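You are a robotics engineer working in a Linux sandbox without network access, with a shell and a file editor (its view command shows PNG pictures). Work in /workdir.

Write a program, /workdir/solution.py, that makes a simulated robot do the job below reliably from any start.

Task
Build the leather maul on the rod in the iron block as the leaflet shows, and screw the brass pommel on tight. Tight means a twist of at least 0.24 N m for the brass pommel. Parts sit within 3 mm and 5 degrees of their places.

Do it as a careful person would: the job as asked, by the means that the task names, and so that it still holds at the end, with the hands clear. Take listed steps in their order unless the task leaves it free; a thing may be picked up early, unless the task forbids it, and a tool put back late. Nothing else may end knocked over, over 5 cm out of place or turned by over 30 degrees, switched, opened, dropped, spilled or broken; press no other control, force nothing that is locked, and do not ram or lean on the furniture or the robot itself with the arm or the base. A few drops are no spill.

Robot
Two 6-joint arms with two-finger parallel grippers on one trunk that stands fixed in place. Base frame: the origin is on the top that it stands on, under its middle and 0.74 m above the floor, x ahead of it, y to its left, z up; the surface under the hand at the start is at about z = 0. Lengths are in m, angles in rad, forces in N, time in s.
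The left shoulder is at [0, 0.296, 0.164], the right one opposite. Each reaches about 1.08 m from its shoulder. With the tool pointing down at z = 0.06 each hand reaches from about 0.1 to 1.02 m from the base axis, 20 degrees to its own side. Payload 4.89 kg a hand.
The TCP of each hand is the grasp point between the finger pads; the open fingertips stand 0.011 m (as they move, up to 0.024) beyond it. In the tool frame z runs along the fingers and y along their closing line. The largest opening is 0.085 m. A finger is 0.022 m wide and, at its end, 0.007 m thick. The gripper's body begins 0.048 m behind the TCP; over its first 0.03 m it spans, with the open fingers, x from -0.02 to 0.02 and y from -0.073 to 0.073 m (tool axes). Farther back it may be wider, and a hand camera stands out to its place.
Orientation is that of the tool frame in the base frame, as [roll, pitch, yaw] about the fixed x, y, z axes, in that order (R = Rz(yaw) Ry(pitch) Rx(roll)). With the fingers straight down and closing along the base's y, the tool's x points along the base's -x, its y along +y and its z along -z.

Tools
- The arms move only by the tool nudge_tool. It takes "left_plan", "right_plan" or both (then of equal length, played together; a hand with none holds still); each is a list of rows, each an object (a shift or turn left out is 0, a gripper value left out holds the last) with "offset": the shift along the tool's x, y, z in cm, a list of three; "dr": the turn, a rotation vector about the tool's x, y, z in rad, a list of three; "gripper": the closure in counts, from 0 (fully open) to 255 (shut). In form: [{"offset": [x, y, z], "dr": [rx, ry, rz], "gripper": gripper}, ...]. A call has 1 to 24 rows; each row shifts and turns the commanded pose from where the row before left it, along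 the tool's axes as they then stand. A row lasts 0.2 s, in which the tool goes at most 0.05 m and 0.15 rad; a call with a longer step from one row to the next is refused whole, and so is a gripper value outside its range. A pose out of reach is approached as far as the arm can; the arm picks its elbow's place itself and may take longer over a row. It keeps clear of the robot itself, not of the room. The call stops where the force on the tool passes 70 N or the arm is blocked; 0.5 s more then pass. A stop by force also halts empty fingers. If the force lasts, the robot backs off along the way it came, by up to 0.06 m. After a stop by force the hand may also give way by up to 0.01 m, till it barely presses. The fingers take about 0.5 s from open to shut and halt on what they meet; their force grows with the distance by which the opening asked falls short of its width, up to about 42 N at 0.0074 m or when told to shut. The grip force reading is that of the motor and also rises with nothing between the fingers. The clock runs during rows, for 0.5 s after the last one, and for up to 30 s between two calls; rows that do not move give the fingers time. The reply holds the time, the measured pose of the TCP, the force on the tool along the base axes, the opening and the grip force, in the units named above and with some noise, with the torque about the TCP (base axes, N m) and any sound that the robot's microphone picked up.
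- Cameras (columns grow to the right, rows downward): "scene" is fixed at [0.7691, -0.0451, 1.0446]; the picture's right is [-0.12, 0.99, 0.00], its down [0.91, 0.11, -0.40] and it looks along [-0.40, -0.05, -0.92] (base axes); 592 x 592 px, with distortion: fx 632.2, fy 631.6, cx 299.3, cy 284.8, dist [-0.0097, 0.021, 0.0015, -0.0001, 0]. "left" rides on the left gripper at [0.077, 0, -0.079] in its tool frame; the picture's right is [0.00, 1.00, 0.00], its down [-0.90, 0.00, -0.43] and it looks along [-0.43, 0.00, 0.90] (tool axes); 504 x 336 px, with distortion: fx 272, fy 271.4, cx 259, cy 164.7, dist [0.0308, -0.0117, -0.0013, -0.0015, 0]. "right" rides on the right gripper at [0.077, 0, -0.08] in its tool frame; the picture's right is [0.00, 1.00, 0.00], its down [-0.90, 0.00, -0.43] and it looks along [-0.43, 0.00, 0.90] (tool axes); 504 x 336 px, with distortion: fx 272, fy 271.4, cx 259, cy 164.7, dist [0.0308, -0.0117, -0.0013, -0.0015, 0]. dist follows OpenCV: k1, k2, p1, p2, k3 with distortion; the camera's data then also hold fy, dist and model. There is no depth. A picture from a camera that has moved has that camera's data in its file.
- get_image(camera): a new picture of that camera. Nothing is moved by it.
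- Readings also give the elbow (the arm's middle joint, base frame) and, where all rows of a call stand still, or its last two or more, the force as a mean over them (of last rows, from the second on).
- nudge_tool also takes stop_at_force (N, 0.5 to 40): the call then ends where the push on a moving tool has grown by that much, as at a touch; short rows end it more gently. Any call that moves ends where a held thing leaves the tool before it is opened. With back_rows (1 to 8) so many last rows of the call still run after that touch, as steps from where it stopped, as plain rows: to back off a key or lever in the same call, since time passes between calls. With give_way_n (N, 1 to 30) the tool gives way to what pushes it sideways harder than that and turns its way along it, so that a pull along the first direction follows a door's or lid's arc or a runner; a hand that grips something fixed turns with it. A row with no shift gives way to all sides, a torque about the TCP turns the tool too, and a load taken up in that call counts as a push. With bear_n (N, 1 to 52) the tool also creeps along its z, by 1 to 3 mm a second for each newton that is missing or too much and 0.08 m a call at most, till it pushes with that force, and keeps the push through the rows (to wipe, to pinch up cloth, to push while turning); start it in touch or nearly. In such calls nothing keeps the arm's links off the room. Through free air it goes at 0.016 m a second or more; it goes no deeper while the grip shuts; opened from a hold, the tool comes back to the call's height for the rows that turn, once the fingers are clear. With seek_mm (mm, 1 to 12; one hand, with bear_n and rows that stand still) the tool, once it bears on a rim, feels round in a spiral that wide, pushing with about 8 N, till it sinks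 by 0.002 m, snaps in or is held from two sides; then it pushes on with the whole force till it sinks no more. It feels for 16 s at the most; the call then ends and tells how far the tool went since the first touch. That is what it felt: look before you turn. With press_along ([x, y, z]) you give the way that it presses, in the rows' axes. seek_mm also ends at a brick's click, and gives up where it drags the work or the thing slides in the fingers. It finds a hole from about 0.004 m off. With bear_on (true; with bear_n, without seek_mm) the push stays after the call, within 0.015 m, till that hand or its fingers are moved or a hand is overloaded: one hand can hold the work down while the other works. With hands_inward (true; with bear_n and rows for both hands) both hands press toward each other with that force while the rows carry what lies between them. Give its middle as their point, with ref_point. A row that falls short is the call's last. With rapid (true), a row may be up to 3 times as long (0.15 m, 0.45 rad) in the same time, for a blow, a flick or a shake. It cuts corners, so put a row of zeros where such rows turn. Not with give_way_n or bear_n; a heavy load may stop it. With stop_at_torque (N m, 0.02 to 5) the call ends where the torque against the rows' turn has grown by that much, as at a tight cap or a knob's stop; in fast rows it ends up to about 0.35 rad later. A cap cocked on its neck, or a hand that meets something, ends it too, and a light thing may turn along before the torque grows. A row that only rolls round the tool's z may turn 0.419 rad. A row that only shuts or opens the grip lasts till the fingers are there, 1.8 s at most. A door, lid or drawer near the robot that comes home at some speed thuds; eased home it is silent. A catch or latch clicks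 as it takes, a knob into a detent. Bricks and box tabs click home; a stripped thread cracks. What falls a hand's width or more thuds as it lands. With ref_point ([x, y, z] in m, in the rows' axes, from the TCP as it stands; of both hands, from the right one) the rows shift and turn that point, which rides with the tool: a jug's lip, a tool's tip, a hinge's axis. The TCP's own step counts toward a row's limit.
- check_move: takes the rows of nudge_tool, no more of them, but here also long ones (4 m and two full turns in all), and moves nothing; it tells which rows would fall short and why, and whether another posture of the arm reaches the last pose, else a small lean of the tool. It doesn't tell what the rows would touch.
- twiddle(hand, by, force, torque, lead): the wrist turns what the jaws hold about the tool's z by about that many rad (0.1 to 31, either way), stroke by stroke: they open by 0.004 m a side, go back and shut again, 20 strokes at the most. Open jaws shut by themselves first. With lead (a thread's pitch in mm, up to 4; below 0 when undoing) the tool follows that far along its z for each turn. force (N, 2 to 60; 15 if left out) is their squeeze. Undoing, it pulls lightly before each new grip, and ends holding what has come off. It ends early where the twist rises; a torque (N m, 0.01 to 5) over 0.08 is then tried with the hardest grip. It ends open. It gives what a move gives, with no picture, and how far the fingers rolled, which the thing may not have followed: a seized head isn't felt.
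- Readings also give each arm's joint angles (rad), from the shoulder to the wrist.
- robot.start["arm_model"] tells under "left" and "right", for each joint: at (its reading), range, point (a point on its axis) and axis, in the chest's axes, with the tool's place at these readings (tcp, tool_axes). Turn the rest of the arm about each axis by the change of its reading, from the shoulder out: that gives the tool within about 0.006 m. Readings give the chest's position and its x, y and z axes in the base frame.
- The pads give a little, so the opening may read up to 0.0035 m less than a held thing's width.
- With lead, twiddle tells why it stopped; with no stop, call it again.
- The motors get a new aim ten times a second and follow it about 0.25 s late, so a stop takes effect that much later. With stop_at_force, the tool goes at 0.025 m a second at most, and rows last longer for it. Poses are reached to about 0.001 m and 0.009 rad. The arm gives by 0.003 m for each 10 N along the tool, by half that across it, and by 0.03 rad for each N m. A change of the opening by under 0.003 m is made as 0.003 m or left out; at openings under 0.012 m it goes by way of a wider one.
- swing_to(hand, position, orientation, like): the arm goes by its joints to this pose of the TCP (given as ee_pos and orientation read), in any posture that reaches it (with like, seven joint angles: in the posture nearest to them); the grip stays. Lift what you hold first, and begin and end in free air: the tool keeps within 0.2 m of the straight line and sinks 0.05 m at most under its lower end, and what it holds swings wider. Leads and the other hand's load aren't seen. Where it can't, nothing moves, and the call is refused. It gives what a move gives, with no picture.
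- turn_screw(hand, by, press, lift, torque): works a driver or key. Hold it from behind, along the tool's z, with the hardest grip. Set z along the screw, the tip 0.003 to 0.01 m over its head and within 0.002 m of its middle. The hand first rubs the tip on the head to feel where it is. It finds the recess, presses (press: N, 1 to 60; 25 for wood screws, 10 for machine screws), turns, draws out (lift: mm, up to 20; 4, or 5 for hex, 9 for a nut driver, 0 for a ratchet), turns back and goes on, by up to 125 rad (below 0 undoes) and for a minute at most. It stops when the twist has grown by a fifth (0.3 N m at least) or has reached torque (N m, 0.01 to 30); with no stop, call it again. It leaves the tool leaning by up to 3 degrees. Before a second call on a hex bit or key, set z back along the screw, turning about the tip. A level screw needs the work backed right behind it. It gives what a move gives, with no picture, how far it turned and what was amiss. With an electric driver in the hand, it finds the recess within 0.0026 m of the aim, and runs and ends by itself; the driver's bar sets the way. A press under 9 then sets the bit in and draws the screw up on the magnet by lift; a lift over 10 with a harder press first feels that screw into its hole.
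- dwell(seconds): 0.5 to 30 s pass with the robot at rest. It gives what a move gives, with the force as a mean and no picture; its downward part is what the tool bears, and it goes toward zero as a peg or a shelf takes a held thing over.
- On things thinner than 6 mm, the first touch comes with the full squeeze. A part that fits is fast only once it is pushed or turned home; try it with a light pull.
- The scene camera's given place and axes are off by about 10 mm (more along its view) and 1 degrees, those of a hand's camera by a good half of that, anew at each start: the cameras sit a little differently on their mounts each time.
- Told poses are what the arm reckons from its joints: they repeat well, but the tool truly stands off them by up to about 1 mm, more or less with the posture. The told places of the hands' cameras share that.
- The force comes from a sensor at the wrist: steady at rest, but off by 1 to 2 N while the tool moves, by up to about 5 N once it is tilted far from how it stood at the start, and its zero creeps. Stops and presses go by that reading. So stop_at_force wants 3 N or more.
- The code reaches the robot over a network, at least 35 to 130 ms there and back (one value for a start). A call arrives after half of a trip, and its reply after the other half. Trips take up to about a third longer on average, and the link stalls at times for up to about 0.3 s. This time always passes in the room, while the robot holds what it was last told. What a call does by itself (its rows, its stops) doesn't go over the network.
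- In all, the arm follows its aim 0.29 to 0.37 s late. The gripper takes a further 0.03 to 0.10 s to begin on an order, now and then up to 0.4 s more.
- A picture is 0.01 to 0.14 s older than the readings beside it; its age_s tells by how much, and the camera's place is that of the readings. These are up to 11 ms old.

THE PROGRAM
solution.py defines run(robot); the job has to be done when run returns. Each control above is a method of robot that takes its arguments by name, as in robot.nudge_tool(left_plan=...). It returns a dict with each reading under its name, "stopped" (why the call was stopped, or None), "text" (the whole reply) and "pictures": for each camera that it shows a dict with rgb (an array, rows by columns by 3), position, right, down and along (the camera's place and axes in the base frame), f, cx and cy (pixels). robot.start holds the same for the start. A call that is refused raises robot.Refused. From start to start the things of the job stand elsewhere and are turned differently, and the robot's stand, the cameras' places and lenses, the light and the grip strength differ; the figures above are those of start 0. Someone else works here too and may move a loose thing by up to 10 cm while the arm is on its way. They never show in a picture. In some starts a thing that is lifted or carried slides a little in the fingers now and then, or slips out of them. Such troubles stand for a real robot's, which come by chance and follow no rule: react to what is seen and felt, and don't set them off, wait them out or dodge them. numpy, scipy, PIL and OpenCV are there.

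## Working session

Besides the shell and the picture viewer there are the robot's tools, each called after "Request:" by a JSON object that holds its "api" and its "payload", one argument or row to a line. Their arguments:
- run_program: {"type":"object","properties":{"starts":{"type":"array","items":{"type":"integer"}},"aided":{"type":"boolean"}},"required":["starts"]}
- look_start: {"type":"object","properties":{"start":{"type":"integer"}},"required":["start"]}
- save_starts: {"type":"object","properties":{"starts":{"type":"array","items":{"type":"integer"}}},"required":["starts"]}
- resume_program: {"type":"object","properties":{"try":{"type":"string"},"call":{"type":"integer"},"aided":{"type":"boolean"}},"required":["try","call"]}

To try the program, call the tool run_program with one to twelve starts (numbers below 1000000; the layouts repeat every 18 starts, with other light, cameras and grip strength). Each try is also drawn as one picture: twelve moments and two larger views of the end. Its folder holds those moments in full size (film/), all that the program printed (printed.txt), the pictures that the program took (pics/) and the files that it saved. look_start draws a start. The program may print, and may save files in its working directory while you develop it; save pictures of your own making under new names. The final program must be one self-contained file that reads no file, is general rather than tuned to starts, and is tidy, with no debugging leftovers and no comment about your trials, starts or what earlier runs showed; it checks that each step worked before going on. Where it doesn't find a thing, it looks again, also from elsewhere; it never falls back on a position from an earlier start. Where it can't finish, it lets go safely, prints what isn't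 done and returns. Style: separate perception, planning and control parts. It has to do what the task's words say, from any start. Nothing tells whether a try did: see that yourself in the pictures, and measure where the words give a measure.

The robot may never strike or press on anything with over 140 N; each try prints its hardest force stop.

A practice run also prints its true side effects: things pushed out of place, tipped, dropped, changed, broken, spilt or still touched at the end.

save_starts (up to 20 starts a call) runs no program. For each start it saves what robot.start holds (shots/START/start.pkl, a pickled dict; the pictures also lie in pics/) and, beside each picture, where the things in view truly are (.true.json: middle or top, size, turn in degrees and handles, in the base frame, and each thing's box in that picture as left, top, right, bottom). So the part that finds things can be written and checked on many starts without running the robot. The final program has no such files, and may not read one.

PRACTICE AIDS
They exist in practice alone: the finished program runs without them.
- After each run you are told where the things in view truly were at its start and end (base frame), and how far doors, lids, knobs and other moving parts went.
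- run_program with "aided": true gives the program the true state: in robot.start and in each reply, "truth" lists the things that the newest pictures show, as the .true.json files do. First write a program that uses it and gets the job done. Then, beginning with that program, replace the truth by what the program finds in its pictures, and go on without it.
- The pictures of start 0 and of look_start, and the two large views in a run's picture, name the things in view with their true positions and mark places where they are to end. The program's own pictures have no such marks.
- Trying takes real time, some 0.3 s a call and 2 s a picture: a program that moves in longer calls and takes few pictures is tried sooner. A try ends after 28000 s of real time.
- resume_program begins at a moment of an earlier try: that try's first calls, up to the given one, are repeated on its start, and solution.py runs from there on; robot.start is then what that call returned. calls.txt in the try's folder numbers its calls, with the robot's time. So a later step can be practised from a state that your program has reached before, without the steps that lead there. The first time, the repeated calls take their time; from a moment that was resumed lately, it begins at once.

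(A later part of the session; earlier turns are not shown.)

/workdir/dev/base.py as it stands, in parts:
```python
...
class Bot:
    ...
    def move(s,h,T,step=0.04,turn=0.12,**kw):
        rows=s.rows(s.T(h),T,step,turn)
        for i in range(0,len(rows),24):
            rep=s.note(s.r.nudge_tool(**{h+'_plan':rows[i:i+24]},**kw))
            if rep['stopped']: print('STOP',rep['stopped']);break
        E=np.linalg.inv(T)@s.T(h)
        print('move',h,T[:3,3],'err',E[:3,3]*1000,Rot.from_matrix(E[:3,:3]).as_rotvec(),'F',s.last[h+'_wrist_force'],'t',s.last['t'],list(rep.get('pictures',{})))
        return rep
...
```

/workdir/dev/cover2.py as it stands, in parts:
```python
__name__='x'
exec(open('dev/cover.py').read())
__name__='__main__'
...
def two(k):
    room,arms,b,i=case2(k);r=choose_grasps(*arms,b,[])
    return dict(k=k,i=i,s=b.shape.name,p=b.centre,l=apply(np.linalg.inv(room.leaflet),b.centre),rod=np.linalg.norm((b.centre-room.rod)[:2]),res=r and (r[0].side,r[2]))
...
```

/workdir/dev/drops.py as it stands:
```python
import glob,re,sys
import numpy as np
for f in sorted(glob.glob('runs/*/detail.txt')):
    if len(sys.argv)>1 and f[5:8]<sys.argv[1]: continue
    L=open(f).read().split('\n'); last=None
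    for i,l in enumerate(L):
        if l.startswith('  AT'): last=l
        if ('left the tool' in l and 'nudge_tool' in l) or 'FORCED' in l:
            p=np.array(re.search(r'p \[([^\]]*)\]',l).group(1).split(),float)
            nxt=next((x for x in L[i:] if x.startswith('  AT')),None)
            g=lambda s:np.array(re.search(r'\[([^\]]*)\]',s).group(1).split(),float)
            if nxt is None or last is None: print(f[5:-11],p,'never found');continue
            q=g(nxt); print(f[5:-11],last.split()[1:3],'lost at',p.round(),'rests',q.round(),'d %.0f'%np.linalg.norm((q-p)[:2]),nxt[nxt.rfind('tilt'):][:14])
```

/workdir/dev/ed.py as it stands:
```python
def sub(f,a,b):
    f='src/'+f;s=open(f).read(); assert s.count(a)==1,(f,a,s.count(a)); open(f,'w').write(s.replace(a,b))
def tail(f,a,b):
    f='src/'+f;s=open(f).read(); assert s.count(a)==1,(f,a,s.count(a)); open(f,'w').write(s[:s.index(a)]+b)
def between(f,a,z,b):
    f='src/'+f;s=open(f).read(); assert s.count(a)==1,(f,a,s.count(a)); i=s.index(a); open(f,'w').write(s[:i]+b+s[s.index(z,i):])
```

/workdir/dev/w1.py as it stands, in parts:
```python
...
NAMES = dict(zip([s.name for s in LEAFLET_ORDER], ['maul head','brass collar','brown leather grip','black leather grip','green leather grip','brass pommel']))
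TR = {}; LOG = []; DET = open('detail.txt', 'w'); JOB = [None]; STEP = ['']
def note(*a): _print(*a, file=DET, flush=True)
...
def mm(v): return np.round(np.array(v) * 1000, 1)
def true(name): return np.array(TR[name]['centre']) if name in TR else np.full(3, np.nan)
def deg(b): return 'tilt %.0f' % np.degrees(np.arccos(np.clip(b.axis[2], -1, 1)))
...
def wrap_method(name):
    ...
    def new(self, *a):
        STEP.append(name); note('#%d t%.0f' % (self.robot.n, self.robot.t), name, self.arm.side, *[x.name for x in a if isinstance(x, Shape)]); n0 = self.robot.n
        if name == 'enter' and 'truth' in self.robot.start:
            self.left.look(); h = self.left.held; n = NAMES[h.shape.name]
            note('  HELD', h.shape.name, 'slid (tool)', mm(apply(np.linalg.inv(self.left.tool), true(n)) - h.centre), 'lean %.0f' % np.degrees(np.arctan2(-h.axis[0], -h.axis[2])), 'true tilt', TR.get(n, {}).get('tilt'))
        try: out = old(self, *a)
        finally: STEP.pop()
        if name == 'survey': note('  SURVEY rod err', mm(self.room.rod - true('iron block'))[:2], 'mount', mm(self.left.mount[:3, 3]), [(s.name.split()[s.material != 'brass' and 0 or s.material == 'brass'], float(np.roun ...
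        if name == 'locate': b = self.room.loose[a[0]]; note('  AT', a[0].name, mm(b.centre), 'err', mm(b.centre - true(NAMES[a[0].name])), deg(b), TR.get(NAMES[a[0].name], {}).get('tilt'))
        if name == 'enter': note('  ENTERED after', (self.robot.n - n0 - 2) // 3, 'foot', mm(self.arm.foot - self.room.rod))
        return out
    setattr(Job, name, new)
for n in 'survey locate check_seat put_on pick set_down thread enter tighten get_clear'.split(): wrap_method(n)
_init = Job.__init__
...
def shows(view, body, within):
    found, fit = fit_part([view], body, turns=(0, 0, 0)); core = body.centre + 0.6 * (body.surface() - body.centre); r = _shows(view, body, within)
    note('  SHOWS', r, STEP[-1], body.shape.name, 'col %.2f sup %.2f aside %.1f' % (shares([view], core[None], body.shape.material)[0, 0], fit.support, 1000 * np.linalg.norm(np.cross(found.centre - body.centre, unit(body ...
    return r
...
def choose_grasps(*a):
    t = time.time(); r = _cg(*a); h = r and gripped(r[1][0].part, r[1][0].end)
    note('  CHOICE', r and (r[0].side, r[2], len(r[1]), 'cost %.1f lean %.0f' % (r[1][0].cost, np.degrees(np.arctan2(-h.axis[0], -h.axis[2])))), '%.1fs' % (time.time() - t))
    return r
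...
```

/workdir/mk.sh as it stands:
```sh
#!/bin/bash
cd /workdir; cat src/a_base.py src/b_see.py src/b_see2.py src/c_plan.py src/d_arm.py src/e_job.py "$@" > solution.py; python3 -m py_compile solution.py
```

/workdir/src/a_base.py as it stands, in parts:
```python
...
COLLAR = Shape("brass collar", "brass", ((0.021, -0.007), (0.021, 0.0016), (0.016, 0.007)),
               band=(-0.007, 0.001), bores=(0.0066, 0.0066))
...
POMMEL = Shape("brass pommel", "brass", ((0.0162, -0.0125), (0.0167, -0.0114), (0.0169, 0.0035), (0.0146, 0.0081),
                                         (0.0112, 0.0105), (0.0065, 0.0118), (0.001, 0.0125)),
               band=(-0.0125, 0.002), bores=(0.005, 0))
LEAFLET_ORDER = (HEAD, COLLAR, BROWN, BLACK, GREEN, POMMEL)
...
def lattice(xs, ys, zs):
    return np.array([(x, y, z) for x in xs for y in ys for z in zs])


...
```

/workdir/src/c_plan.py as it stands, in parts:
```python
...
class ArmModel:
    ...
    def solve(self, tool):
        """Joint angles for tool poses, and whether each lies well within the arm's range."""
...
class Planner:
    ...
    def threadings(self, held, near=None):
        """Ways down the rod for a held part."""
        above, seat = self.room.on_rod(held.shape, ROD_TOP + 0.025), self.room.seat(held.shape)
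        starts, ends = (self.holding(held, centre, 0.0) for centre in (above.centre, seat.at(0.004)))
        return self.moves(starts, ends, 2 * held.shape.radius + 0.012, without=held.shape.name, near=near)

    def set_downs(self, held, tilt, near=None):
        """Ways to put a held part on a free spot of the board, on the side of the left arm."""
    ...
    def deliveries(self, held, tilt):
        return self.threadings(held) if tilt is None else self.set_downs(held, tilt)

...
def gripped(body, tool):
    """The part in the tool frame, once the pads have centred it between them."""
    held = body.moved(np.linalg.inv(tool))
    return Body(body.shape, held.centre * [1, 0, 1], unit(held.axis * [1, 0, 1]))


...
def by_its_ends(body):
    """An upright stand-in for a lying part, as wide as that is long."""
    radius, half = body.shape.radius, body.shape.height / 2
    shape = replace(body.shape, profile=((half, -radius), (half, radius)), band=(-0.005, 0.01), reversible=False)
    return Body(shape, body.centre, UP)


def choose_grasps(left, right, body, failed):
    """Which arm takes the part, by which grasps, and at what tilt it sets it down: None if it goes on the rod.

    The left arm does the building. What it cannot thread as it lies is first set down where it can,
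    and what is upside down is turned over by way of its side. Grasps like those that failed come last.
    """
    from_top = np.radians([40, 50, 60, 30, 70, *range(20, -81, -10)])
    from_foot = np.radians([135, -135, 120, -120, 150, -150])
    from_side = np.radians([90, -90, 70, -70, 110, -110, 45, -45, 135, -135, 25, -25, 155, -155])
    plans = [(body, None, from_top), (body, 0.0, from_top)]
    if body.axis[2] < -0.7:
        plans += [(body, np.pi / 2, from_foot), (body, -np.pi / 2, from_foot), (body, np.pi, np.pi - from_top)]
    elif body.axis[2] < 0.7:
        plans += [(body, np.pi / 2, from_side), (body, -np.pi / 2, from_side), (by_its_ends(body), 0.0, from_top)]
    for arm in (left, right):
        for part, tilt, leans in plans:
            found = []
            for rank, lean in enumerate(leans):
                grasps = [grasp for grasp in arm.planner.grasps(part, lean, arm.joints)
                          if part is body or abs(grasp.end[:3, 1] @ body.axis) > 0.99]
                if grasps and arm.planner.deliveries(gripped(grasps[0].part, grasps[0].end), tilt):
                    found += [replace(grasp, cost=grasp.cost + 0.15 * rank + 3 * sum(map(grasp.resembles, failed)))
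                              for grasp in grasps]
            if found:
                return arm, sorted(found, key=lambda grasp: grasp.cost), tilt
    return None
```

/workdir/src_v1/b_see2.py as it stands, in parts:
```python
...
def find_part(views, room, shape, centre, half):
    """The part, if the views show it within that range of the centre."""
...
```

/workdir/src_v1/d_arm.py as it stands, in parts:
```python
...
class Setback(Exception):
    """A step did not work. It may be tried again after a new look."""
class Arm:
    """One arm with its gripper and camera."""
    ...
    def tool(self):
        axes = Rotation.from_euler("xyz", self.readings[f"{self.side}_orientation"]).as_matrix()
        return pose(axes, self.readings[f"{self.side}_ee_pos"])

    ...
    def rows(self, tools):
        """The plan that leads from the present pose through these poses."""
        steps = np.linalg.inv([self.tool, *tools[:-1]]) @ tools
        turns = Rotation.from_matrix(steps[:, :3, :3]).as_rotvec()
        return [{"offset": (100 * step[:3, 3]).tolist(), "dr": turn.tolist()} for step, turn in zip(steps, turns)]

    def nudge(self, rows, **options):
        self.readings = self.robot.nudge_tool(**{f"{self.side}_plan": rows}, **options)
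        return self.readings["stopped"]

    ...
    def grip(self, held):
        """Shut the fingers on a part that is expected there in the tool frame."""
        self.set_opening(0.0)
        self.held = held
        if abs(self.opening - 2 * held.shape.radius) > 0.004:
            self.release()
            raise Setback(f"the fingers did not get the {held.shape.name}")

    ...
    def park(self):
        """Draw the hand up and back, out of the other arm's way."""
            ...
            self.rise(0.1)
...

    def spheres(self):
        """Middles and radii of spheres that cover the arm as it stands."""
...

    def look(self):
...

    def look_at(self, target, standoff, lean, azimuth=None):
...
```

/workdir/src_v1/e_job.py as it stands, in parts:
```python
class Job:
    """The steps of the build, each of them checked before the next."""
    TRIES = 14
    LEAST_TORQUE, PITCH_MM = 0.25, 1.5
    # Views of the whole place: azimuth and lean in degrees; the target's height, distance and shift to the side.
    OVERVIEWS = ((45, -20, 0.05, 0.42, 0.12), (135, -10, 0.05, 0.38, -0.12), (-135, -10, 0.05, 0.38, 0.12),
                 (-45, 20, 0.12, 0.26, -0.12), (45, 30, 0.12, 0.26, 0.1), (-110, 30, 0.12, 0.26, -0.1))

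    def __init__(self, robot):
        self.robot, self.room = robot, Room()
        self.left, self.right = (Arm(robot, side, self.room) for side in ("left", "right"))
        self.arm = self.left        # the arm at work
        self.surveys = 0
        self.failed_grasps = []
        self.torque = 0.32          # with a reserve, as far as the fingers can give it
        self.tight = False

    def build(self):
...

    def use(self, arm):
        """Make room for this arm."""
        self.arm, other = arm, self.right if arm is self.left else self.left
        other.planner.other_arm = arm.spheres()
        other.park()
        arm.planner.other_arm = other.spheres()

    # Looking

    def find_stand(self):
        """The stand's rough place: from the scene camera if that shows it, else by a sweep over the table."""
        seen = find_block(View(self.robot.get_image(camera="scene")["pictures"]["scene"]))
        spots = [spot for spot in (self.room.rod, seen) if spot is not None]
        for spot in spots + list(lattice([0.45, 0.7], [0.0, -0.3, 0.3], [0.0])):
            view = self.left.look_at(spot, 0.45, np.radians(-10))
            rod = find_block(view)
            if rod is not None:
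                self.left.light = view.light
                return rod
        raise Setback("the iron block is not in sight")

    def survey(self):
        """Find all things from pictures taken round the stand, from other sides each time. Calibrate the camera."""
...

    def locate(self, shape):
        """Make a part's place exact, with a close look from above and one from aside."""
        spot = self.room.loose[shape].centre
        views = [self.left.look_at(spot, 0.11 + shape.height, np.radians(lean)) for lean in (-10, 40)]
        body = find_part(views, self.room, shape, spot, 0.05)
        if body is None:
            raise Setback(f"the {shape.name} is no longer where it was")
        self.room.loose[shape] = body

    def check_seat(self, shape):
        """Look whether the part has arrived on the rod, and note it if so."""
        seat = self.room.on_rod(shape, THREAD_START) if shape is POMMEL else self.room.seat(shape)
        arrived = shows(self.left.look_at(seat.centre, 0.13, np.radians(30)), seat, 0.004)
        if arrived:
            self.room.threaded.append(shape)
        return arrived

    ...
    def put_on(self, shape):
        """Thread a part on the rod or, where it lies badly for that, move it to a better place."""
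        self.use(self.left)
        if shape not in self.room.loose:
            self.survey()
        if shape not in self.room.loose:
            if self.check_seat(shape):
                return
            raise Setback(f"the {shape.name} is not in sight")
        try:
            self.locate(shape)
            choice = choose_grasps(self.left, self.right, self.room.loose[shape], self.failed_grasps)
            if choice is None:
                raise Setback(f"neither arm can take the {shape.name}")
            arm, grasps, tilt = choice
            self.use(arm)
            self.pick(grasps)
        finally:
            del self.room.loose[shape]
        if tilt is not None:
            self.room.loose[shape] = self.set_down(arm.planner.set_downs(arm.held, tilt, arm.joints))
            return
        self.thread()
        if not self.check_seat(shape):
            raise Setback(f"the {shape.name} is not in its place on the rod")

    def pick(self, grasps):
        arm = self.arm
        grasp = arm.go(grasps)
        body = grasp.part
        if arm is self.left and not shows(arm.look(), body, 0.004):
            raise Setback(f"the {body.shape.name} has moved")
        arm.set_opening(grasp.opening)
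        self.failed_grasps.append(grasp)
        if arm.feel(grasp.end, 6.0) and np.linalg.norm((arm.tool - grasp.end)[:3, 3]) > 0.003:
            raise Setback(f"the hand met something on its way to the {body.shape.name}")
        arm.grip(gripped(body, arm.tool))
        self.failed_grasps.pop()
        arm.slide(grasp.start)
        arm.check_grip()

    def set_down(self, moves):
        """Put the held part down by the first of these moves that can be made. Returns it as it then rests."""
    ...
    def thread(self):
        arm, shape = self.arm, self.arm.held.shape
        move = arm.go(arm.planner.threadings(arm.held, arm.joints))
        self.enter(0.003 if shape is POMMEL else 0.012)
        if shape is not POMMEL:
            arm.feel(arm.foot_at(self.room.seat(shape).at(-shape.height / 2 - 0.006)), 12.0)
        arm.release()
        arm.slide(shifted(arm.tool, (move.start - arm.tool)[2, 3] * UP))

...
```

```bash
cd /workdir && python3 - <<'E'
exec(open('dev/ed.py').read())
tail('c_plan.py','def choose_grasps','''def choose_grasps(planner, joints, body, failed):
    """Grasps of a part, the best first, and the tilt at which to set it down: None if it goes on the rod.

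    What cannot be threaded as it lies is first moved to a free spot, and what is upside down is turned over
    by way of its side. Grasps like those that failed come last.
    """
    from_top = np.radians([40, 50, 60, 30, 70, *range(20, -81, -10)])
    from_foot = np.radians([135, -135, 120, -120, 150, -150])
    from_side = np.radians([90, -90, 70, -70, 110, -110, 45, -45, 135, -135, 25, -25, 155, -155])
    plans = [(body, None, from_top), (body, 0.0, from_top)]
    if body.axis[2] < -0.7:
        plans += [(body, np.pi / 2, from_foot), (body, -np.pi / 2, from_foot), (body, np.pi, np.pi - from_top)]
    elif body.axis[2] < 0.7:
        plans += [(body, np.pi / 2, from_side), (body, -np.pi / 2, from_side), (by_its_ends(body), 0.0, from_top)]
    for part, tilt, leans in plans:
        found = []
        for rank, lean in enumerate(leans):
            grasps = [grasp for grasp in planner.grasps(part, lean, joints)
                      if part is body or abs(grasp.end[:3, 1] @ body.axis) > 0.99]
            if grasps and planner.deliveries(gripped(grasps[0].part, grasps[0].end), tilt):
                found += [replace(grasp, cost=grasp.cost + 0.15 * rank + 3 * sum(map(grasp.resembles, failed)))
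                          for grasp in grasps]
        if found:
            return sorted(found, key=lambda grasp: grasp.cost), tilt
    return [], None
''')
s=open('src/e_job.py').read().replace('self.left.','self.arm.');open('src/e_job.py','w').write(s)
sub('e_job.py','''    """The steps of the build, each of them checked before the next."""''','''    """The steps of the build, each checked before the next. The left arm works: the leaflet is in the right one's way."""''')
sub('e_job.py','''        self.left, self.right = (Arm(robot, side, self.room) for side in ("left", "right"))
        self.arm = self.left        # the arm at work
''','''        self.arm, self.idle_arm = (Arm(robot, side, self.room) for side in ("left", "right"))
''')
sub('e_job.py','''(-110, 30, 0.12, 0.26, -0.1))
''','''(-110, 30, 0.12, 0.26, -0.1))
    # Spots over which the camera, in turn, sees all of the table that is in reach.
    SWEEP = np.array([[0.45, 0, 0], [0.15, 0.15, 0], [0.5, -0.35, 0], [0.7, -0.1, 0], [0.4, 0.3, 0], [-0.1, 0.2, 0]])
''')
between('e_job.py','    def use(self, arm):','    # Looking','''    def make_room(self):
        """Get the idle arm out of the way."""
        self.idle_arm.planner.other_arm = self.arm.spheres()
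        self.idle_arm.park()
        self.arm.planner.other_arm = self.idle_arm.spheres()

''')
sub('e_job.py','list(lattice([0.45, 0.7], [0.0, -0.3, 0.3], [0.0]))','list(self.SWEEP)')
between('e_job.py','    def locate(self, shape):','    def check_seat','''    def inspect(self, rough):
        """A part's exact place, from a close look from above and one from aside. None if it is not there."""
        standoff = 0.11 + rough.shape.height
        views = [self.arm.look_at(rough.centre, standoff, np.radians(lean)) for lean in (-10, 40)]
        return find_part(views, self.room, rough.shape, rough.centre, 0.05)

    def search(self, shape):
        """Look for a part all over the table."""
        for spot in self.SWEEP:
            view = self.arm.look_at(spot, 0.35, np.radians(-10), 2.0 * self.surveys)
            rough = find_part([view], self.room, shape, spot, 0.35)
            body = rough and self.inspect(rough)
            if body is not None:
                return body
        raise Setback(f"the {shape.name} is not in sight")

''')
between('e_job.py','        self.use(self.left)','        self.thread()','''        arm, loose = self.arm, self.room.loose
        self.make_room()
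        if shape not in loose:
            self.survey()
        if shape not in loose and self.check_seat(shape):
            return
        try:
            loose[shape] = self.inspect(loose[shape]) if shape in loose else self.search(shape)
            if loose[shape] is None:
                raise Setback(f"the {shape.name} is no longer where it was")
            grasps, tilt = choose_grasps(arm.planner, arm.joints, loose[shape], self.failed_grasps)
            if not grasps:
                raise Setback(f"the hand cannot get at the {shape.name}")
            self.pick(grasps)
        finally:
            loose.pop(shape, None)
        if tilt is not None:
            loose[shape] = replace(self.set_down(arm.planner.set_downs(arm.held, tilt, arm.joints)), shape=shape)
            return
''')
sub('e_job.py','if arm is self.left and not shows(arm.look(), body, 0.004):','if not shows(arm.look(), body, 0.004):')
sub('e_job.py','def pick(self, grasps):','def pick(self, body, grasps):')
sub('e_job.py','self.pick(grasps)','self.pick(loose[shape], grasps)')
sub('e_job.py','        body = grasp.part\n','')
sub('e_job.py','arm.grip(gripped(body, arm.tool))','arm.grip(gripped(grasp.part, arm.tool))')
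w=open('dev/w1.py').read().replace('J.left','J.arm').replace('self.left','self.arm')
w=w.replace("if name == 'locate': b = self.room.loose[a[0]]; note('  AT', a[0].name, mm(b.centre), 'err', mm(b.centre - true(NAMES[a[0].name])), deg(b), TR.get(NAMES[a[0].name], {}).get('tilt'))",
"if name == 'inspect' and out: b = out; note('  AT', b.shape.name, mm(b.centre), 'err', mm(b.centre - true(NAMES[b.shape.name])), deg(b), TR.get(NAMES[b.shape.name], {}).get('tilt'))\n        if name == 'inspect' and not out: note('  NOT AT', a[0].shape.name, mm(a[0].centre), 'true', TR.get(NAMES[a[0].shape.name]))")
w=w.replace('survey locate check_seat','survey inspect search check_seat')
w=w.replace("h = r and gripped(r[1][0].part, r[1][0].end)","h = r[0] and gripped(r[0][0].part, r[0][0].end)").replace("r and (r[0].side, r[2], len(r[1]), 'cost %.1f lean %.0f' % (r[1][0].cost,","r[0] and (h.shape in LEAFLET_ORDER or 'ENDS', r[1], len(r[0]), 'cost %.1f lean %.0f' % (r[0][0].cost,")
open('dev/w1.py','w').write(w)
for f in('dev/cover.py','dev/cover2.py'):
    s=open(f).read().replace('r=choose_grasps(*arms,b,[])','r=choose_grasps(arms[0].planner,arms[0].joints,b,[]);r=(arms[0],*r) if r[0] else None');open(f,'w').write(s)
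E
cat > dev/w2.py <<'E'

# ---- dev only: let go of each part once on its way to the rod
_thread = Job.thread; DROPPED = []; RNG = [None]
def thread(self):
    arm = self.arm; s = arm.held.shape
    if RNG[0] is None: RNG[0] = np.random.default_rng(int(self.robot.start['pictures']['scene']['rgb'].sum()))
    if DROPPED.count(s) >= (2 if s in (COLLAR, POMMEL) else 1): return _thread(self)
    DROPPED.append(s); move = arm.planner.threadings(arm.held, arm.joints)[0]
    route = arm.planner.route(arm.joints, arm.model.solve(move.start)[0], arm.opening, arm.held)[:20]
    k = RNG[0].integers(1, len(route)); rows = arm.rows(route[:k + 1]); rows[k]['gripper'] = int((0.085 - 2 * s.radius - 0.012) / 0.000334)
    arm.nudge(rows); note('  FORCED p', mm(arm.tool[:3, 3])); arm.held = None
    raise Setback('forced')
Job.thread = thread
E
./mk.sh dev/w1.py dev/w2.py; sed -n '/def put_on/,/def set_down/p' src/e_job.py
```

```text
    def put_on(self, shape):
        """Thread a part on the rod or, where it lies badly for that, move it to a better place."""
        arm, loose = self.arm, self.room.loose
        self.make_room()
        if shape not in loose:
            self.survey()
        if shape not in loose and self.check_seat(shape):
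            return
        try:
            loose[shape] = self.inspect(loose[shape]) if shape in loose else self.search(shape)
            if loose[shape] is None:
                raise Setback(f"the {shape.name} is no longer where it was")
            grasps, tilt = choose_grasps(arm.planner, arm.joints, loose[shape], self.failed_grasps)
            if not grasps:
                raise Setback(f"the hand cannot get at the {shape.name}")
            self.pick(loose[shape], grasps)
        finally:
            loose.pop(shape, None)
        if tilt is not None:
            loose[shape] = replace(self.set_down(arm.planner.set_downs(arm.held, tilt, arm.joints)), shape=shape)
            return
        self.thread()
        if not self.check_seat(shape):
            raise Setback(f"the {shape.name} is not in its place on the rod")

    def pick(self, body, grasps):
        arm = self.arm
        grasp = arm.go(grasps)
        if not shows(arm.look(), body, 0.004):
            raise Setback(f"the {body.shape.name} has moved")
        arm.set_opening(grasp.opening)
        self.failed_grasps.append(grasp)
        if arm.feel(grasp.end, 6.0) and np.linalg.norm((arm.tool - grasp.end)[:3, 3]) > 0.003:
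            raise Setback(f"the hand met something on its way to the {body.shape.name}")
        arm.grip(gripped(grasp.part, arm.tool))
        self.failed_grasps.pop()
        arm.slide(grasp.start)
        arm.check_grip()

    def set_down(self, moves):
```

Request:
{"api": "run_program", "payload": {
  "starts": [36,37,38,39,40,41],
  "aided": true
}}

```text
start 36: the program ran to its end; ended at 1138 s after 567 calls; force stops 0; side effects: maul collar was dropped, not set down; maul head was dropped, not set down; picture: runs/017_start36/film.png
truly, at the start (base frame, m): maul head middle [0.532, -0.333, 0.044], turned -63.0 degrees; brass collar middle [0.414, -0.06, 0.016], turned 164.0 degrees; brown leather grip middle [0.373, 0.026, 0.02], turned -14.0 degrees; black leather grip middle [0.721, -0.258, 0.025], turned 141.0 degrees; green leather grip middle [0.341, -0.151, 0.025], turned -56.0 degrees; brass pommel middle [0.668, -0.16, 0.022], turned 11.0 degrees; maul leaflet middle [0.23, -0.272, 0.133], turned 135.0 degrees; maul rod middle [0.511, -0.185, 0.125], turned 138.0 degrees; iron block middle [0.511, -0.185, 0.023], turned 138.0 degrees; maul board middle [0.518, -0.178, 0.005], turned 138.0 degrees
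truly, at the end (base frame, m): maul head middle [0.512, -0.186, 0.075], turned -162.0 degrees; brass collar middle [0.492, -0.038, 0.029], turned 89.0 degrees; brown leather grip middle [0.373, 0.026, 0.02], turned -14.0 degrees; black leather grip middle [0.721, -0.258, 0.025], turned 141.0 degrees; green leather grip middle [0.341, -0.151, 0.025], turned -56.0 degrees; brass pommel middle [0.668, -0.16, 0.022], turned 11.0 degrees; maul rod middle [0.511, -0.186, 0.125], turned 138.0 degrees; iron block middle [0.511, -0.185, 0.023], turned 138.0 degrees; maul board middle [0.518, -0.178, 0.005], turned 138.0 degrees; maul leaflet middle [0.23, -0.272, 0.133], turned 135.0 degrees
tight False calls 567 t 1137.8 cpu 201 {'forced': 3, 'maul head is no longer where it was': 2, 'arm fell short': 1, 'brass collar is no longer where it was': 2, 'no clear way for left arm': 1, 'Not done (too many setbacks). Not on rod: brass collar, brown grip, bl': 1}

start 37: the program ran to its end; ended at 1465 s after 735 calls; force stops 0; side effects: none; picture: runs/017_start37/film.png
truly, at the start (base frame, m): maul head middle [0.513, -0.379, 0.044], turned -25.0 degrees; brass collar middle [0.37, -0.032, 0.016], turned -153.0 degrees; brown leather grip middle [0.398, 0.031, 0.015], turned 30.0 degrees; black leather grip middle [0.644, -0.225, 0.025], turned -66.0 degrees; green leather grip middle [0.56, -0.075, 0.025], turned 80.0 degrees; brass pommel middle [0.765, -0.361, 0.013], turned 12.0 degrees; maul rod middle [0.506, -0.211, 0.125], turned 128.0 degrees; maul leaflet middle [0.23, -0.286, 0.133], turned 120.0 degrees; iron block middle [0.506, -0.211, 0.023], turned 128.0 degrees; maul board middle [0.513, -0.204, 0.005], turned 128.0 degrees
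truly, at the end (base frame, m): maul head middle [0.505, -0.211, 0.075], turned -24.0 degrees; brass collar middle [0.506, -0.21, 0.117], turned -172.0 degrees; brown leather grip middle [0.506, -0.21, 0.14], turned 148.0 degrees; black leather grip middle [0.506, -0.211, 0.172], turned -78.0 degrees; green leather grip middle [0.506, -0.211, 0.204], turned -166.0 degrees; brass pommel middle [0.506, -0.21, 0.232], turned -144.0 degrees; maul rod middle [0.506, -0.21, 0.125], turned 129.0 degrees; iron block middle [0.506, -0.211, 0.023], turned 128.0 degrees; maul board middle [0.514, -0.204, 0.005], turned 128.0 degrees; maul leaflet middle [0.23, -0.286, 0.133], turned 120.0 degrees
tight True calls 735 t 1465.5 cpu 143 {'forced': 8, 'brass collar has moved': 1, 'brass collar is no longer where it was': 1, 'brass pommel is no longer where it was': 3}

start 38: the program ran to its end; ended at 854 s after 456 calls; force stops 0; side effects: maul green on the floor; maul collar was dropped, not set down; maul head was dropped, not set down; picture: runs/017_start38/film.png
truly, at the start (base frame, m): maul head middle [0.53, -0.437, 0.027], turned -46.0 degrees; brass collar middle [0.339, 0.016, 0.007], turned 147.0 degrees; brown leather grip middle [0.405, -0.046, 0.025], turned -41.0 degrees; black leather grip middle [0.689, -0.191, 0.025], turned -45.0 degrees; green leather grip middle [0.602, -0.049, 0.015], turned -38.0 degrees; brass pommel middle [0.719, -0.279, 0.022], turned -95.0 degrees; maul leaflet middle [0.268, -0.323, 0.133], turned 138.0 degrees; maul rod middle [0.512, -0.186, 0.125], turned 137.0 degrees; iron block middle [0.512, -0.186, 0.023], turned 137.0 degrees; maul board middle [0.519, -0.178, 0.005], turned 137.0 degrees
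truly, at the end (base frame, m): maul head middle [0.513, -0.186, 0.075], turned 51.0 degrees; brass collar middle [0.513, -0.186, 0.117], turned 140.0 degrees; brown leather grip middle [0.513, -0.186, 0.14], turned -93.0 degrees; black leather grip middle [0.513, -0.186, 0.172], turned -6.0 degrees; brass pommel middle [0.719, -0.279, 0.022], turned -95.0 degrees
tight False calls 456 t 854.2 cpu 108 {'maul head is no longer where it was': 1, 'forced': 6, 'green grip is not in sight': 1, 'no clear way for left arm': 12, 'Not done (too many setbacks). Not on rod: green grip, brass pommel. Th': 1}

start 39: the program ran to its end; ended at 1265 s after 625 calls; force stops 0; side effects: maul pommel was dropped, not set down; picture: runs/017_start39/film.png
truly, at the start (base frame, m): maul head middle [0.506, -0.375, 0.044], turned -29.0 degrees; brass collar middle [0.396, -0.081, 0.016], turned -24.0 degrees; brown leather grip middle [0.356, -0.017, 0.025], turned -48.0 degrees; black leather grip middle [0.673, -0.218, 0.025], turned -100.0 degrees; green leather grip middle [0.463, 0.009, 0.025], turned -65.0 degrees; brass pommel middle [0.584, -0.218, 0.022], turned 92.0 degrees; maul rod middle [0.474, -0.179, 0.125], turned 128.0 degrees; maul leaflet middle [0.226, -0.284, 0.133], turned 128.0 degrees; iron block middle [0.474, -0.179, 0.023], turned 128.0 degrees; maul board middle [0.482, -0.173, 0.005], turned 128.0 degrees
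truly, at the end (base frame, m): maul head middle [0.474, -0.179, 0.075], turned -44.0 degrees; brass collar middle [0.474, -0.179, 0.117], turned -36.0 degrees; brown leather grip middle [0.474, -0.179, 0.14], turned -111.0 degrees; black leather grip middle [0.474, -0.179, 0.172], turned -121.0 degrees; green leather grip middle [0.474, -0.179, 0.204], turned -67.0 degrees; brass pommel middle [0.474, -0.179, 0.232], turned 43.0 degrees; iron block middle [0.474, -0.179, 0.023], turned 128.0 degrees; maul board middle [0.482, -0.173, 0.005], turned 128.0 degrees; maul leaflet middle [0.226, -0.285, 0.133], turned 128.0 degrees
tight True calls 625 t 1264.8 cpu 127 {'hand met something on its way to maul head': 1, 'forced': 8, 'brown grip has moved': 1, 'brass pommel is no longer where it was': 1}

start 40: the program ran to its end; ended at 546 s after 281 calls; force stops 0; side effects: maul head on the floor; picture: runs/017_start40/film.png
truly, at the start (base frame, m): maul head middle [0.596, -0.363, 0.044], turned -163.0 degrees; brass collar middle [0.376, -0.021, 0.016], turned 7.0 degrees; brown leather grip middle [0.29, -0.038, 0.015], turned 41.0 degrees; black leather grip middle [0.754, -0.306, 0.015], turned 35.0 degrees; green leather grip middle [0.622, -0.165, 0.025], turned 51.0 degrees; brass pommel middle [0.721, -0.373, 0.013], turned -120.0 degrees; maul leaflet middle [0.191, -0.267, 0.133], turned 125.0 degrees; maul rod middle [0.488, -0.203, 0.125], turned 136.0 degrees; iron block middle [0.488, -0.203, 0.023], turned 136.0 degrees; maul board middle [0.495, -0.195, 0.005], turned 136.0 degrees
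truly, at the end (base frame, m): brass collar middle [0.376, -0.021, 0.016], turned 7.0 degrees; brown leather grip middle [0.29, -0.038, 0.015], turned 41.0 degrees; black leather grip middle [0.754, -0.306, 0.015], turned 35.0 degrees; green leather grip middle [0.622, -0.165, 0.025], turned 51.0 degrees; brass pommel middle [0.721, -0.373, 0.013], turned -120.0 degrees
tight False calls 281 t 545.7 cpu 93 {'forced': 1, 'LOST': 1, 'no clear way for left arm': 10, 'hand cannot get at maul head': 1, 'maul head is not in sight': 1, 'Not done (too many setbacks). Not on rod: maul head, brass collar, bro': 1}

start 41: the program ran to its end; ended at 701 s after 362 calls; force stops 0; side effects: maul head was dropped, not set down; maul collar was dropped, not set down; picture: runs/017_start41/film.png
truly, at the start (base frame, m): maul head middle [0.531, -0.367, 0.044], turned -159.0 degrees; brass collar middle [0.365, 0.002, 0.014], turned -61.0 degrees; brown leather grip middle [0.277, -0.043, 0.016], turned -154.0 degrees; black leather grip middle [0.742, -0.36, 0.016], turned 28.0 degrees; green leather grip middle [0.589, -0.154, 0.025], turned 15.0 degrees; brass pommel middle [0.667, -0.173, 0.017], turned -58.0 degrees; maul rod middle [0.489, -0.21, 0.125], turned 136.0 degrees; iron block middle [0.489, -0.21, 0.023], turned 136.0 degrees; maul board middle [0.496, -0.203, 0.005], turned 136.0 degrees
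truly, at the end (base frame, m): maul head middle [0.489, -0.21, 0.075], turned 108.0 degrees; brass collar middle [0.489, -0.21, 0.117], turned 143.0 degrees; brown leather grip middle [0.489, -0.211, 0.14], turned 69.0 degrees; black leather grip middle [0.719, -0.354, 0.016], turned 27.0 degrees; green leather grip middle [0.589, -0.154, 0.025], turned 15.0 degrees; brass pommel middle [0.667, -0.173, 0.017], turned -58.0 degrees
truly, parts that move: brown carton left bottom flap turns from 90 (shut) to 0 (open) degrees: 0 at the start, 0 to 0 on the way, 0 at the end; brown carton front bottom flap turns from 90 (shut) to 0 (open) degrees: 0 at the start, 0 to 0 on the way, 0 at the end; brown carton back bottom flap turns from 90 (shut) to 0 (open) degrees: 0 at the start, 0 to 0 on the way, 0 at the end; brown carton right bottom flap turns from 90 (shut) to 0 (open) degrees: -0 at the start, -0 to -0 on the way, -0 at the end
tight False calls 362 t 700.8 cpu 82 {'forced': 5, 'no clear way for left arm': 13, 'Not done (too many setbacks). Not on rod: black grip, green grip, bras': 1}
```

```bash
cd /workdir && cat > dev/d.sh <<'E'
#!/bin/bash
grep -v -E "FORCE \[|SHOWS True|ENTERED after 1|check_seat left|inspect left|enter left|pick left|put_on left|get_clear|survey left|thread left|twiddle" runs/$1/detail.txt | sed -E 's/SURVEY rod err \[[^]]*\] mount \[[^]]*\]/SURVEY/; s/\.0\)/)/g; s/[(),'"'"']//g; s/PRINT Setback: the/!!/' | cut -c1-${2:-200} | uniq
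E
chmod +x dev/d.sh; dev/d.sh 017_start36
```

```text
  SURVEY [maul 1 collar 0 brown 0 black 1 green 1 pommel 0]
  SHOWS False check_seat maul head col 0.34 sup 0.17 aside 1.3 true off [  20.7 -147.7  -31. ]
#32 t67 search left maul head
  NOT AT maul head [146.7 -93.   27.2] true {name: maul head centre: [0.532 -0.333 0.044] size: [0.056 0.055 0.07] yaw: -63.0 tilt: 0 foot_top_z: [0.009 0.079]}
  AT maul head [ 532.  -333.3   44.4] err [ 0.  -0.3  0.4] tilt 0 0
  CHOICE True None 100 cost 0.9 lean 40 0.4s
    #66 nudge_tool  [heard: thud] p [ 524.5 -241.5  247. ] F [-1.8 -0.2 3.3] w 0.0684
  FORCED p [ 524.5 -241.5  247. ]
  PRINT Setback: forced
  NOT AT maul head [ 532.6 -332.9   43.8] true {name: maul head centre: [0.643 -0.22 0.037] size: [0.056 0.055 0.07] yaw: 30.0 tilt: 90 foot_top_z: [-0.002 0.076]}
  !! maul head is no longer where it was
  SURVEY [maul 1 collar 1 brown 0 black 1 green 1 pommel 1]
  SHOWS False check_seat maul head col 0.40 sup 0.18 aside 0.2 true off [131.6 -34.8 -38. ]
#102 t212 search left maul head
  AT maul head [ 642.4 -219.9   37.1] err [-0.6  0.1  0.1] tilt 90 90
  CHOICE True None 20 cost 3.8 lean 50 0.1s
  HELD maul head slid tool [0.3 0.9 0.7] lean 50 true tilt 179
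  !! arm fell short
  NOT AT maul head [ 643.4 -219.2   37. ] true {name: maul head centre: [0.512 -0.186 0.075] size: [0.056 0.055 0.07] yaw: -162.0 tilt: 180 foot_top_z: [0.04 0.11]}
  !! maul head is no longer where it was
  SURVEY [collar 1 brown 1 black 1 green 0 pommel 0]
  AT brass collar [414.2 -60.6  16. ] err [0.2 0.4 0. ] tilt 0 0
  CHOICE True None 313 cost 1.4 lean 40 0.7s
    #185 nudge_tool  [heard: thud] p [ 451.2 -107.   273.3] F [-1.1 0.0 4.0] w 0.0548
  FORCED p [ 451.2 -107.   273.3]
  PRINT Setback: forced
  SURVEY [collar 1 brown 1 black 1 green 1 pommel 1]
  SHOWS False check_seat brass collar col 0.00 sup 0.14 aside 2.6 true off [ -51.3   70.6 -101. ]
#215 t445 search left brass collar
  AT brass collar [ 460.3 -115.2   16.4] err [ 0.3 -0.2  0.4] tilt 0 0
  CHOICE True None 50 cost 2.1 lean 40 0.3s
  FORCED p [ 467.  -117.8  254.5]
  PRINT Setback: forced
  NOT AT brass collar [ 460.3 -115.    16.6] true {name: brass collar centre: [0.484 0.059 0.007] size: [0.042 0.042 0.014] yaw: 27.0 tilt: 180 foot_top_z: [0.0 0.014]}
  !! brass collar is no longer where it was
  SURVEY [collar 1 brown 2 black 1 green 0 pommel 0]
  SHOWS False check_seat brass collar col 0.00 sup 0.11 aside 2.0 true off [ -27.3  244.5 -110. ]
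#280 t571 search left brass collar
  AT brass collar [483.2  59.    7. ] err [-0.8  0.  -0. ] tilt 180 180
  CHOICE True 1.5707963267948966 69 cost 1.4 lean -135 0.9s
#297 t603 set_down left
  NOT AT brass collar [483.3  59.9   6.9] true {name: brass collar centre: [0.493 -0.038 0.03] size: [0.042 0.042 0.014] yaw: 90.0 tilt: 90 foot_top_z: [0.005 0.056]}
  !! brass collar is no longer where it was
  SURVEY [brown 1 black 1 green 0 pommel 1]
  SHOWS False check_seat brass collar col 0.00 sup 0.12 aside 2.6 true off [-18.3 147.7 -87. ]
#338 t682 search left brass collar
  AT brass collar [492.8 -38.6  30.5] err [-0.2 -0.6  0.5] tilt 90 90
  CHOICE True 1.5707963267948966 48 cost 1.6 lean -90 5.2s
#358 t723 set_down left
  SURVEY [brown 1 black 1 green 1 pommel 0]
  SHOWS False check_seat brass collar col 0.00 sup 0.11 aside 1.2 true off [-20.6 147.5 -87. ]
#391 t793 search left brass collar
  AT brass collar [491.3 -38.   30.8] err [ 0.3 -0.   0.8] tilt 90 90
  CHOICE True 1.5707963267948966 48 cost 1.6 lean -90 4.2s
#415 t842 set_down left
  SURVEY [collar 1 brown 2 black 1 green 1 pommel 1]
  SHOWS False check_seat brass collar col 0.00 sup 0.11 aside 2.1 true off [-20.4 147.6 -88. ]
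#449 t913 search left brass collar
  PRINT Setback: no clear way for the left arm
  AT brass collar [490.2 -37.9  29.3] err [-0.8  0.1  0.3] tilt 90 90
  CHOICE True 1.5707963267948966 48 cost 1.5 lean -90 4.1s
#471 t958 set_down left
  AT brass collar [492.  -38.5  29.4] err [-0.  -0.5  0.4] tilt 90 90
  CHOICE True 1.5707963267948966 48 cost 1.5 lean -90 4.3s
#489 t992 set_down left
  AT brass collar [492.4 -38.   29.5] err [-0.6 -0.   0.5] tilt 90 90
  CHOICE True 1.5707963267948966 48 cost 1.5 lean -90 4.4s
#507 t1025 set_down left
  AT brass collar [490.7 -37.8  29.3] err [-0.3  0.2  0.3] tilt 90 90
  CHOICE True 1.5707963267948966 48 cost 1.5 lean -90 4.2s
#525 t1058 set_down left
  AT brass collar [492.1 -38.4  29.3] err [ 0.1 -0.4  0.3] tilt 90 90
  CHOICE True 1.5707963267948966 48 cost 1.5 lean -90 4.4s
#543 t1092 set_down left
  AT brass collar [491.9 -37.8  29.4] err [-0.1 -0.8  0.4] tilt 90 90
  CHOICE True 1.5707963267948966 48 cost 1.5 lean -90 5.2s
#561 t1126 set_down left
  PRINT Not done too many setbacks. Not on the rod: brass collar brown grip black grip green grip brass pommel. The pommel is not tight.
```

```bash
cd /workdir && dev/d.sh 017_start40 | head -24; echo; dev/d.sh 017_start41 | tail -12 ; echo; dev/d.sh 017_start38 | tail -12; python3 dev/drops.py 017 | sed -E "s/017_start//; s/[',.]//g"
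```

```text
  SURVEY [maul 1 collar 1 brown 1 black 1 green 1 pommel 1]
  SHOWS False check_seat maul head col 0.43 sup 0.19 aside 0.7 true off [ 107.1 -161.   -31. ]
#31 t61 search left maul head
  AT maul head [ 596.1 -362.8   44.7] err [0.1 0.2 0.7] tilt 0 0
  CHOICE True None 46 cost 1.3 lean 40 0.2s
    #57 nudge_tool  [heard: thud] p [ 501.3 -221.3  292. ] F [-1.5 -0.8 0.4] w 0.0684
  FORCED p [ 501.3 -221.3  292. ]
  PRINT Setback: forced
  AT maul head [ 543.3 -306.1   37.5] err [ 0.3 -0.1  0.5] tilt 90 90
  CHOICE True None 8 cost 3.5 lean 70 0.1s
    #73 nudge_tool stopped in row 5 left hand: the held thing left the tool [] p [ 535.1 -297.2  108.3] F [-0.4 -0.5 -1.3] w 0.012
  PRINT Setback: stopped in row 5 left hand: the held thing left the tool; the commanded pose is now the measured one
    #74 nudge_tool  [heard: thud thud] p [ 534.9 -296.8  189.4] F [-0.2 -0.4 -0.8] w 0.0
  SURVEY [collar 2 brown 1 black 1 green 1 pommel 1]
  SHOWS False check_seat maul head col 0.70 sup 0.14 aside 1.2 true off [ 792.3  770.8 -787. ]
#102 t203 search left maul head
  NOT AT maul head [123.1 -81.   29.8] true {name: maul head centre: [1.281 0.569 -0.712] size: [0.056 0.055 0.07] yaw: -152.0 tilt: 90 foot_top_z: [-0.745 -0.678]}
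  NOT AT maul head [ 859.6 -153.3   29.2] true {name: maul head centre: [1.281 0.569 -0.712] size: [0.056 0.055 0.07] yaw: -152.0 tilt: 90 foot_top_z: [-0.745 -0.678]}
  NOT AT maul head [28.6 17.  42.2] true {name: maul head centre: [1.281 0.569 -0.712] size: [0.056 0.055 0.07] yaw: -152.0 tilt: 90 foot_top_z: [-0.745 -0.678]}
  PRINT Setback: no clear way for the left arm
  SURVEY [collar 1 brown 1 black 1 green 1 pommel 1]
  SHOWS False check_seat maul head col 0.46 sup 0.18 aside 1.1 true off [ 792.2  770.8 -787. ]
#168 t332 search left maul head
  NOT AT maul head [ 570.8 -356.2   35.7] true {name: maul head centre: [1.281 0.569 -0.712] size: [0.056 0.055 0.07] yaw: -152.0 tilt: 90 foot_top_z: [-0.745 -0.678]}

  PRINT Setback: no clear way for the left arm
    #353 nudge_tool  [stops so far: 1] p [  9.8  96.6 379.4] F [-0.2 0.2 -0.1] w 0.0852
  PRINT Setback: no clear way for the left arm
    #355 nudge_tool  [stops so far: 1] p [  9.8  96.6 379.4] F [-0.5 0.3 -0.3] w 0.0852
  PRINT Setback: no clear way for the left arm
    #357 nudge_tool  [stops so far: 1] p [  9.8  96.6 379.4] F [-0.3 0.5 -0.3] w 0.0852
  PRINT Setback: no clear way for the left arm
    #359 nudge_tool  [stops so far: 1] p [  9.8  96.6 379.4] F [-0.2 0.2 -0.1] w 0.0852
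  PRINT Setback: no clear way for the left arm
    #361 nudge_tool  [stops so far: 1] p [  9.8  96.6 379.4] F [-0.3 -0.2 -0.2] w 0.0852
  PRINT Setback: no clear way for the left arm
  PRINT Not done too many setbacks. Not on the rod: black grip green grip brass pommel. The pommel is not tight.

  AT green grip [602.5 -48.9  15.6] err [0.5 0.1 0.6] tilt 90 90
  CHOICE True None 124 cost 1.3 lean 40 0.3s
    #382 nudge_tool  [heard: thud thud thud thud] p [592.  -62.6 296.9] F [0.0 0.8 1.5] w 0.0437
  FORCED p [592.  -62.6 296.9]
  PRINT Setback: forced
    #383 nudge_tool  [heard: thud] p [591.6 -62.9 375.2] F [0.5 -0.5 1.2] w 0.0439
  SURVEY [pommel 1]
  SHOWS False check_seat green grip col 0.00 sup 0.13 aside 0.6 true off [ 843.  2283.3 -929. ]
#413 t802 search left green grip
  !! green grip is not in sight
  PRINT Setback: no clear way for the left arm
  PRINT Not done too many setbacks. Not on the rod: green grip brass pommel. The pommel is not tight.
36 [maul head] lost at [ 524 -242  247] rests [ 642 -220   37] d 120 tilt 90 90
36 [brass collar] lost at [ 451 -107  273] rests [ 460 -115   16] d 12 tilt 0 0
36 [brass collar] lost at [ 467 -118  254] rests [483  59   7] d 178 tilt 180 180
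37 [maul head] lost at [ 514 -357  151] rests [ 518 -358   44] d 4 tilt 0 0
37 [brass collar] lost at [374 -46 161] rests [378 -43  16] d 5 tilt 0 0
37 [brass collar] lost at [ 383 -126  161] rests [ 381 -127   17] d 2 tilt 0 0
37 [brown grip] lost at [401  35 263] rests [ 484 -112   25] d 169 tilt 90 90
37 [black grip] lost at [ 503 -207  286] rests [ 666 -240   24] d 166 tilt 90 90
37 [green grip] lost at [ 503 -207  285] rests [469 -38  24] d 172 tilt 90 90
37 [brass pommel] lost at [ 724 -345  154] rests [ 704 -374   13] d 35 tilt 180 180
37 [brass pommel] lost at [503 -82 318] rests [ 433 -395   12] d 321 tilt 180 180
38 [maul head] lost at [ 515 -151  255] rests [513 -76  37] d 75 tilt 90 90
38 [brass collar] lost at [334  20 260] rests [339  10   7] d 12 tilt 0 0
38 [brass collar] lost at [341   4 141] rests [340   2   7] d 3 tilt 0 0
38 [brown grip] lost at [ 508 -182  286] rests [329 271  16] d 487 tilt 90 90
38 [black grip] lost at [ 509 -179  285] rests [602 -49  16] d 160 tilt 90 90
38 [592  -626 2969] never found
39 [maul head] lost at [ 506 -374  177] rests [ 508 -373   45] d 2 tilt 0 0
39 [brass collar] lost at [393 -78 250] rests [404 -87  16] d 14 tilt 0 0
39 [brass collar] lost at [393 -78 250] rests [404 -87  16] d 14 tilt 0 0
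39 [brass collar] lost at [405 -90 161] rests [409 -94  16] d 6 tilt 0 0
39 [brown grip] lost at [ 469 -171  285] rests [462  10  24] d 181 tilt 0 90
39 [black grip] lost at [ 672 -210  198] rests [ 671 -217   25] d 7 tilt 0 0
39 [green grip] lost at [ 481 -176  286] rests [660 -63  14] d 212 tilt 90 90
39 [brass pommel] lost at [ 530 -173  290] rests [690 -79  12] d 186 tilt 0 0
39 [brass pommel] lost at [ 552 -147  255] rests [ 585 -145   22] d 33 tilt 0 0
40 [maul head] lost at [ 501 -221  292] rests [ 543 -306   38] d 95 tilt 90 90
40 [maul head] lost at [ 535 -297  108] rests [110 -99  30] d 469 tilt 90 90
41 [maul head] lost at [ 494 -230  290] rests [ 540 -310   37] d 92 tilt 90 90
41 [brass collar] lost at [379  -3 158] rests [366  -1  16] d 13 tilt 27 27
41 [brass collar] lost at [396 -45 262] rests [396 -46  16] d 2 tilt 0 0
41 [brown grip] lost at [294 -62 212] rests [280 -49  16] d 19 tilt 0 0
41 [ 6916 -3396  1587] never found
```

```bash
cd /workdir && grep -B8 -A6 "fell short" runs/017_start36/detail.txt | cut -c1-200; sed -n '125,140p' runs/017_start36/calls.txt | cut -c1-150; grep -B5 -A9 "met something" runs/017_start39/detail.txt | cut -c1-170; grep -B5 -A12 "has moved" runs/017_start3[79]/detail.txt | grep -E "AT|SHOWS|PRINT" | cut -c17-170
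```

```text
  CHOICE (True, None, 20, 'cost 3.8 lean 50') 0.1s
#111 t225 pick left
  SHOWS True pick maul head col 0.91 sup 0.72 aside 0.8 true off [ 0.6 -0.1 -0.1]
#119 t245 thread left
#122 t253 enter left
  HELD maul head slid (tool) [0.3 0.9 0.7] lean 50 true tilt 179
    #125 nudge_tool stopped in row 15 (left hand): FORCE [] p [ 512.  -176.7  280.1] F [-1.6, -0.9, 5.6] w 0.0555
  ENTERED after 1 foot [ -0.5  -0.4 212.5]
  PRINT Setback: the arm fell short
#133 t281 get_clear left
#134 t283 put_on left maul head
#134 t283 inspect left
  NOT AT maul head [ 643.4 -219.2   37. ] true {'name': 'maul head', 'centre': [0.512, -0.186, 0.075], 'size': [0.056, 0.055, 0.07], 'yaw': -162.0, 'tilt': 180, 'foot_top_z': [0.04, 0.11]}
  PRINT Setback: the maul head is no longer where it was
#141 t295 get_clear left
125 257.9 s nudge_tool
126 259.3 s nudge_tool
127 260.6 s nudge_tool
128 264.4 s nudge_tool
129 269.6 s nudge_tool
130 274.7 s nudge_tool
131 276.1 s nudge_tool
132 278.1 s nudge_tool
133 280.9 s nudge_tool
134 282.6 s nudge_tool
135 282.9 s check_move
136 288.1 s nudge_tool
137 288.1 s get_image
138 288.5 s check_move
139 293.6 s nudge_tool
140 295.0 s nudge_tool
  AT maul head [ 506.1 -374.4   43.8] err [ 0.1  0.6 -0.2] tilt 0 0
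  CHOICE (True, None, 94, 'cost 1.3 lean 40') 0.4s
#56 t108 pick left
  SHOWS True pick maul head col 0.90 sup 0.54 aside 1.2 true off [-0.1 -0.6  0.2]
    #61 nudge_tool stopped in row 6 (left hand): FORCE [] p [ 502.5 -375.5  110.4] F [-1.8, -1.4, 0.9] w 0.0803
  PRINT Setback: the hand met something on its way to the maul head
#61 t115 get_clear left
#62 t116 put_on left maul head
#62 t116 inspect left
  AT maul head [ 506.8 -374.3   43.4] err [ 0.8  0.7 -0.6] tilt 0 0
  CHOICE (True, None, 94, 'cost 1.4 lean 50') 0.4s
#68 t126 pick left
  SHOWS True pick maul head col 0.86 sup 0.59 aside 1.0 true off [-0.8 -0.7  0.6]
  FORCED p [ 505.9 -374.3  176.8]
  PRINT Setback: forced
/detail.txt-  AT brass collar [377.7 -42.8  16.5] err [-0.3 -0.8  0.5] tilt 0 0
/detail.txt-  SHOWS False pick brass collar col 0.01 sup 0.06 aside 1.4 true off [  2.3 -82.2  -0.5]
/detail.txt:  PRINT Setback: the brass collar has moved
/detail.txt-  NOT AT brass collar [377.8 -42.5  16. ] true {'name': 'brass collar', 'centre': [0.38, -0.125, 0.016], 'size': [0.042, 0.042, 0.014], 'yaw':
/detail.txt-  PRINT Setback: the brass collar is no longer where it was
/detail.txt-  SHOWS False check_seat brass collar col 0.00 sup 0.12 aside 2.4 true off [-126.1   85.9 -101. ]
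/detail.txt-  AT brown grip [461.7   9.6  24.5] err [ 375.7 -135.4    9.5] tilt 0 90
/detail.txt-  SHOWS False pick brown grip col 0.00 sup 0.28 aside 0.7 true off [-375.7  135.4   -9.5]
/detail.txt:  PRINT Setback: the brown grip has moved
/detail.txt-  AT brown grip [ 85.1 145.5  15.8] err [-0.9  0.5  0.8] tilt 90 90
/detail.txt-  SHOWS True pick brown grip col 0.89 sup 0.69 aside 1.0 true off [ 0.9 -0.5 -0.8]
```

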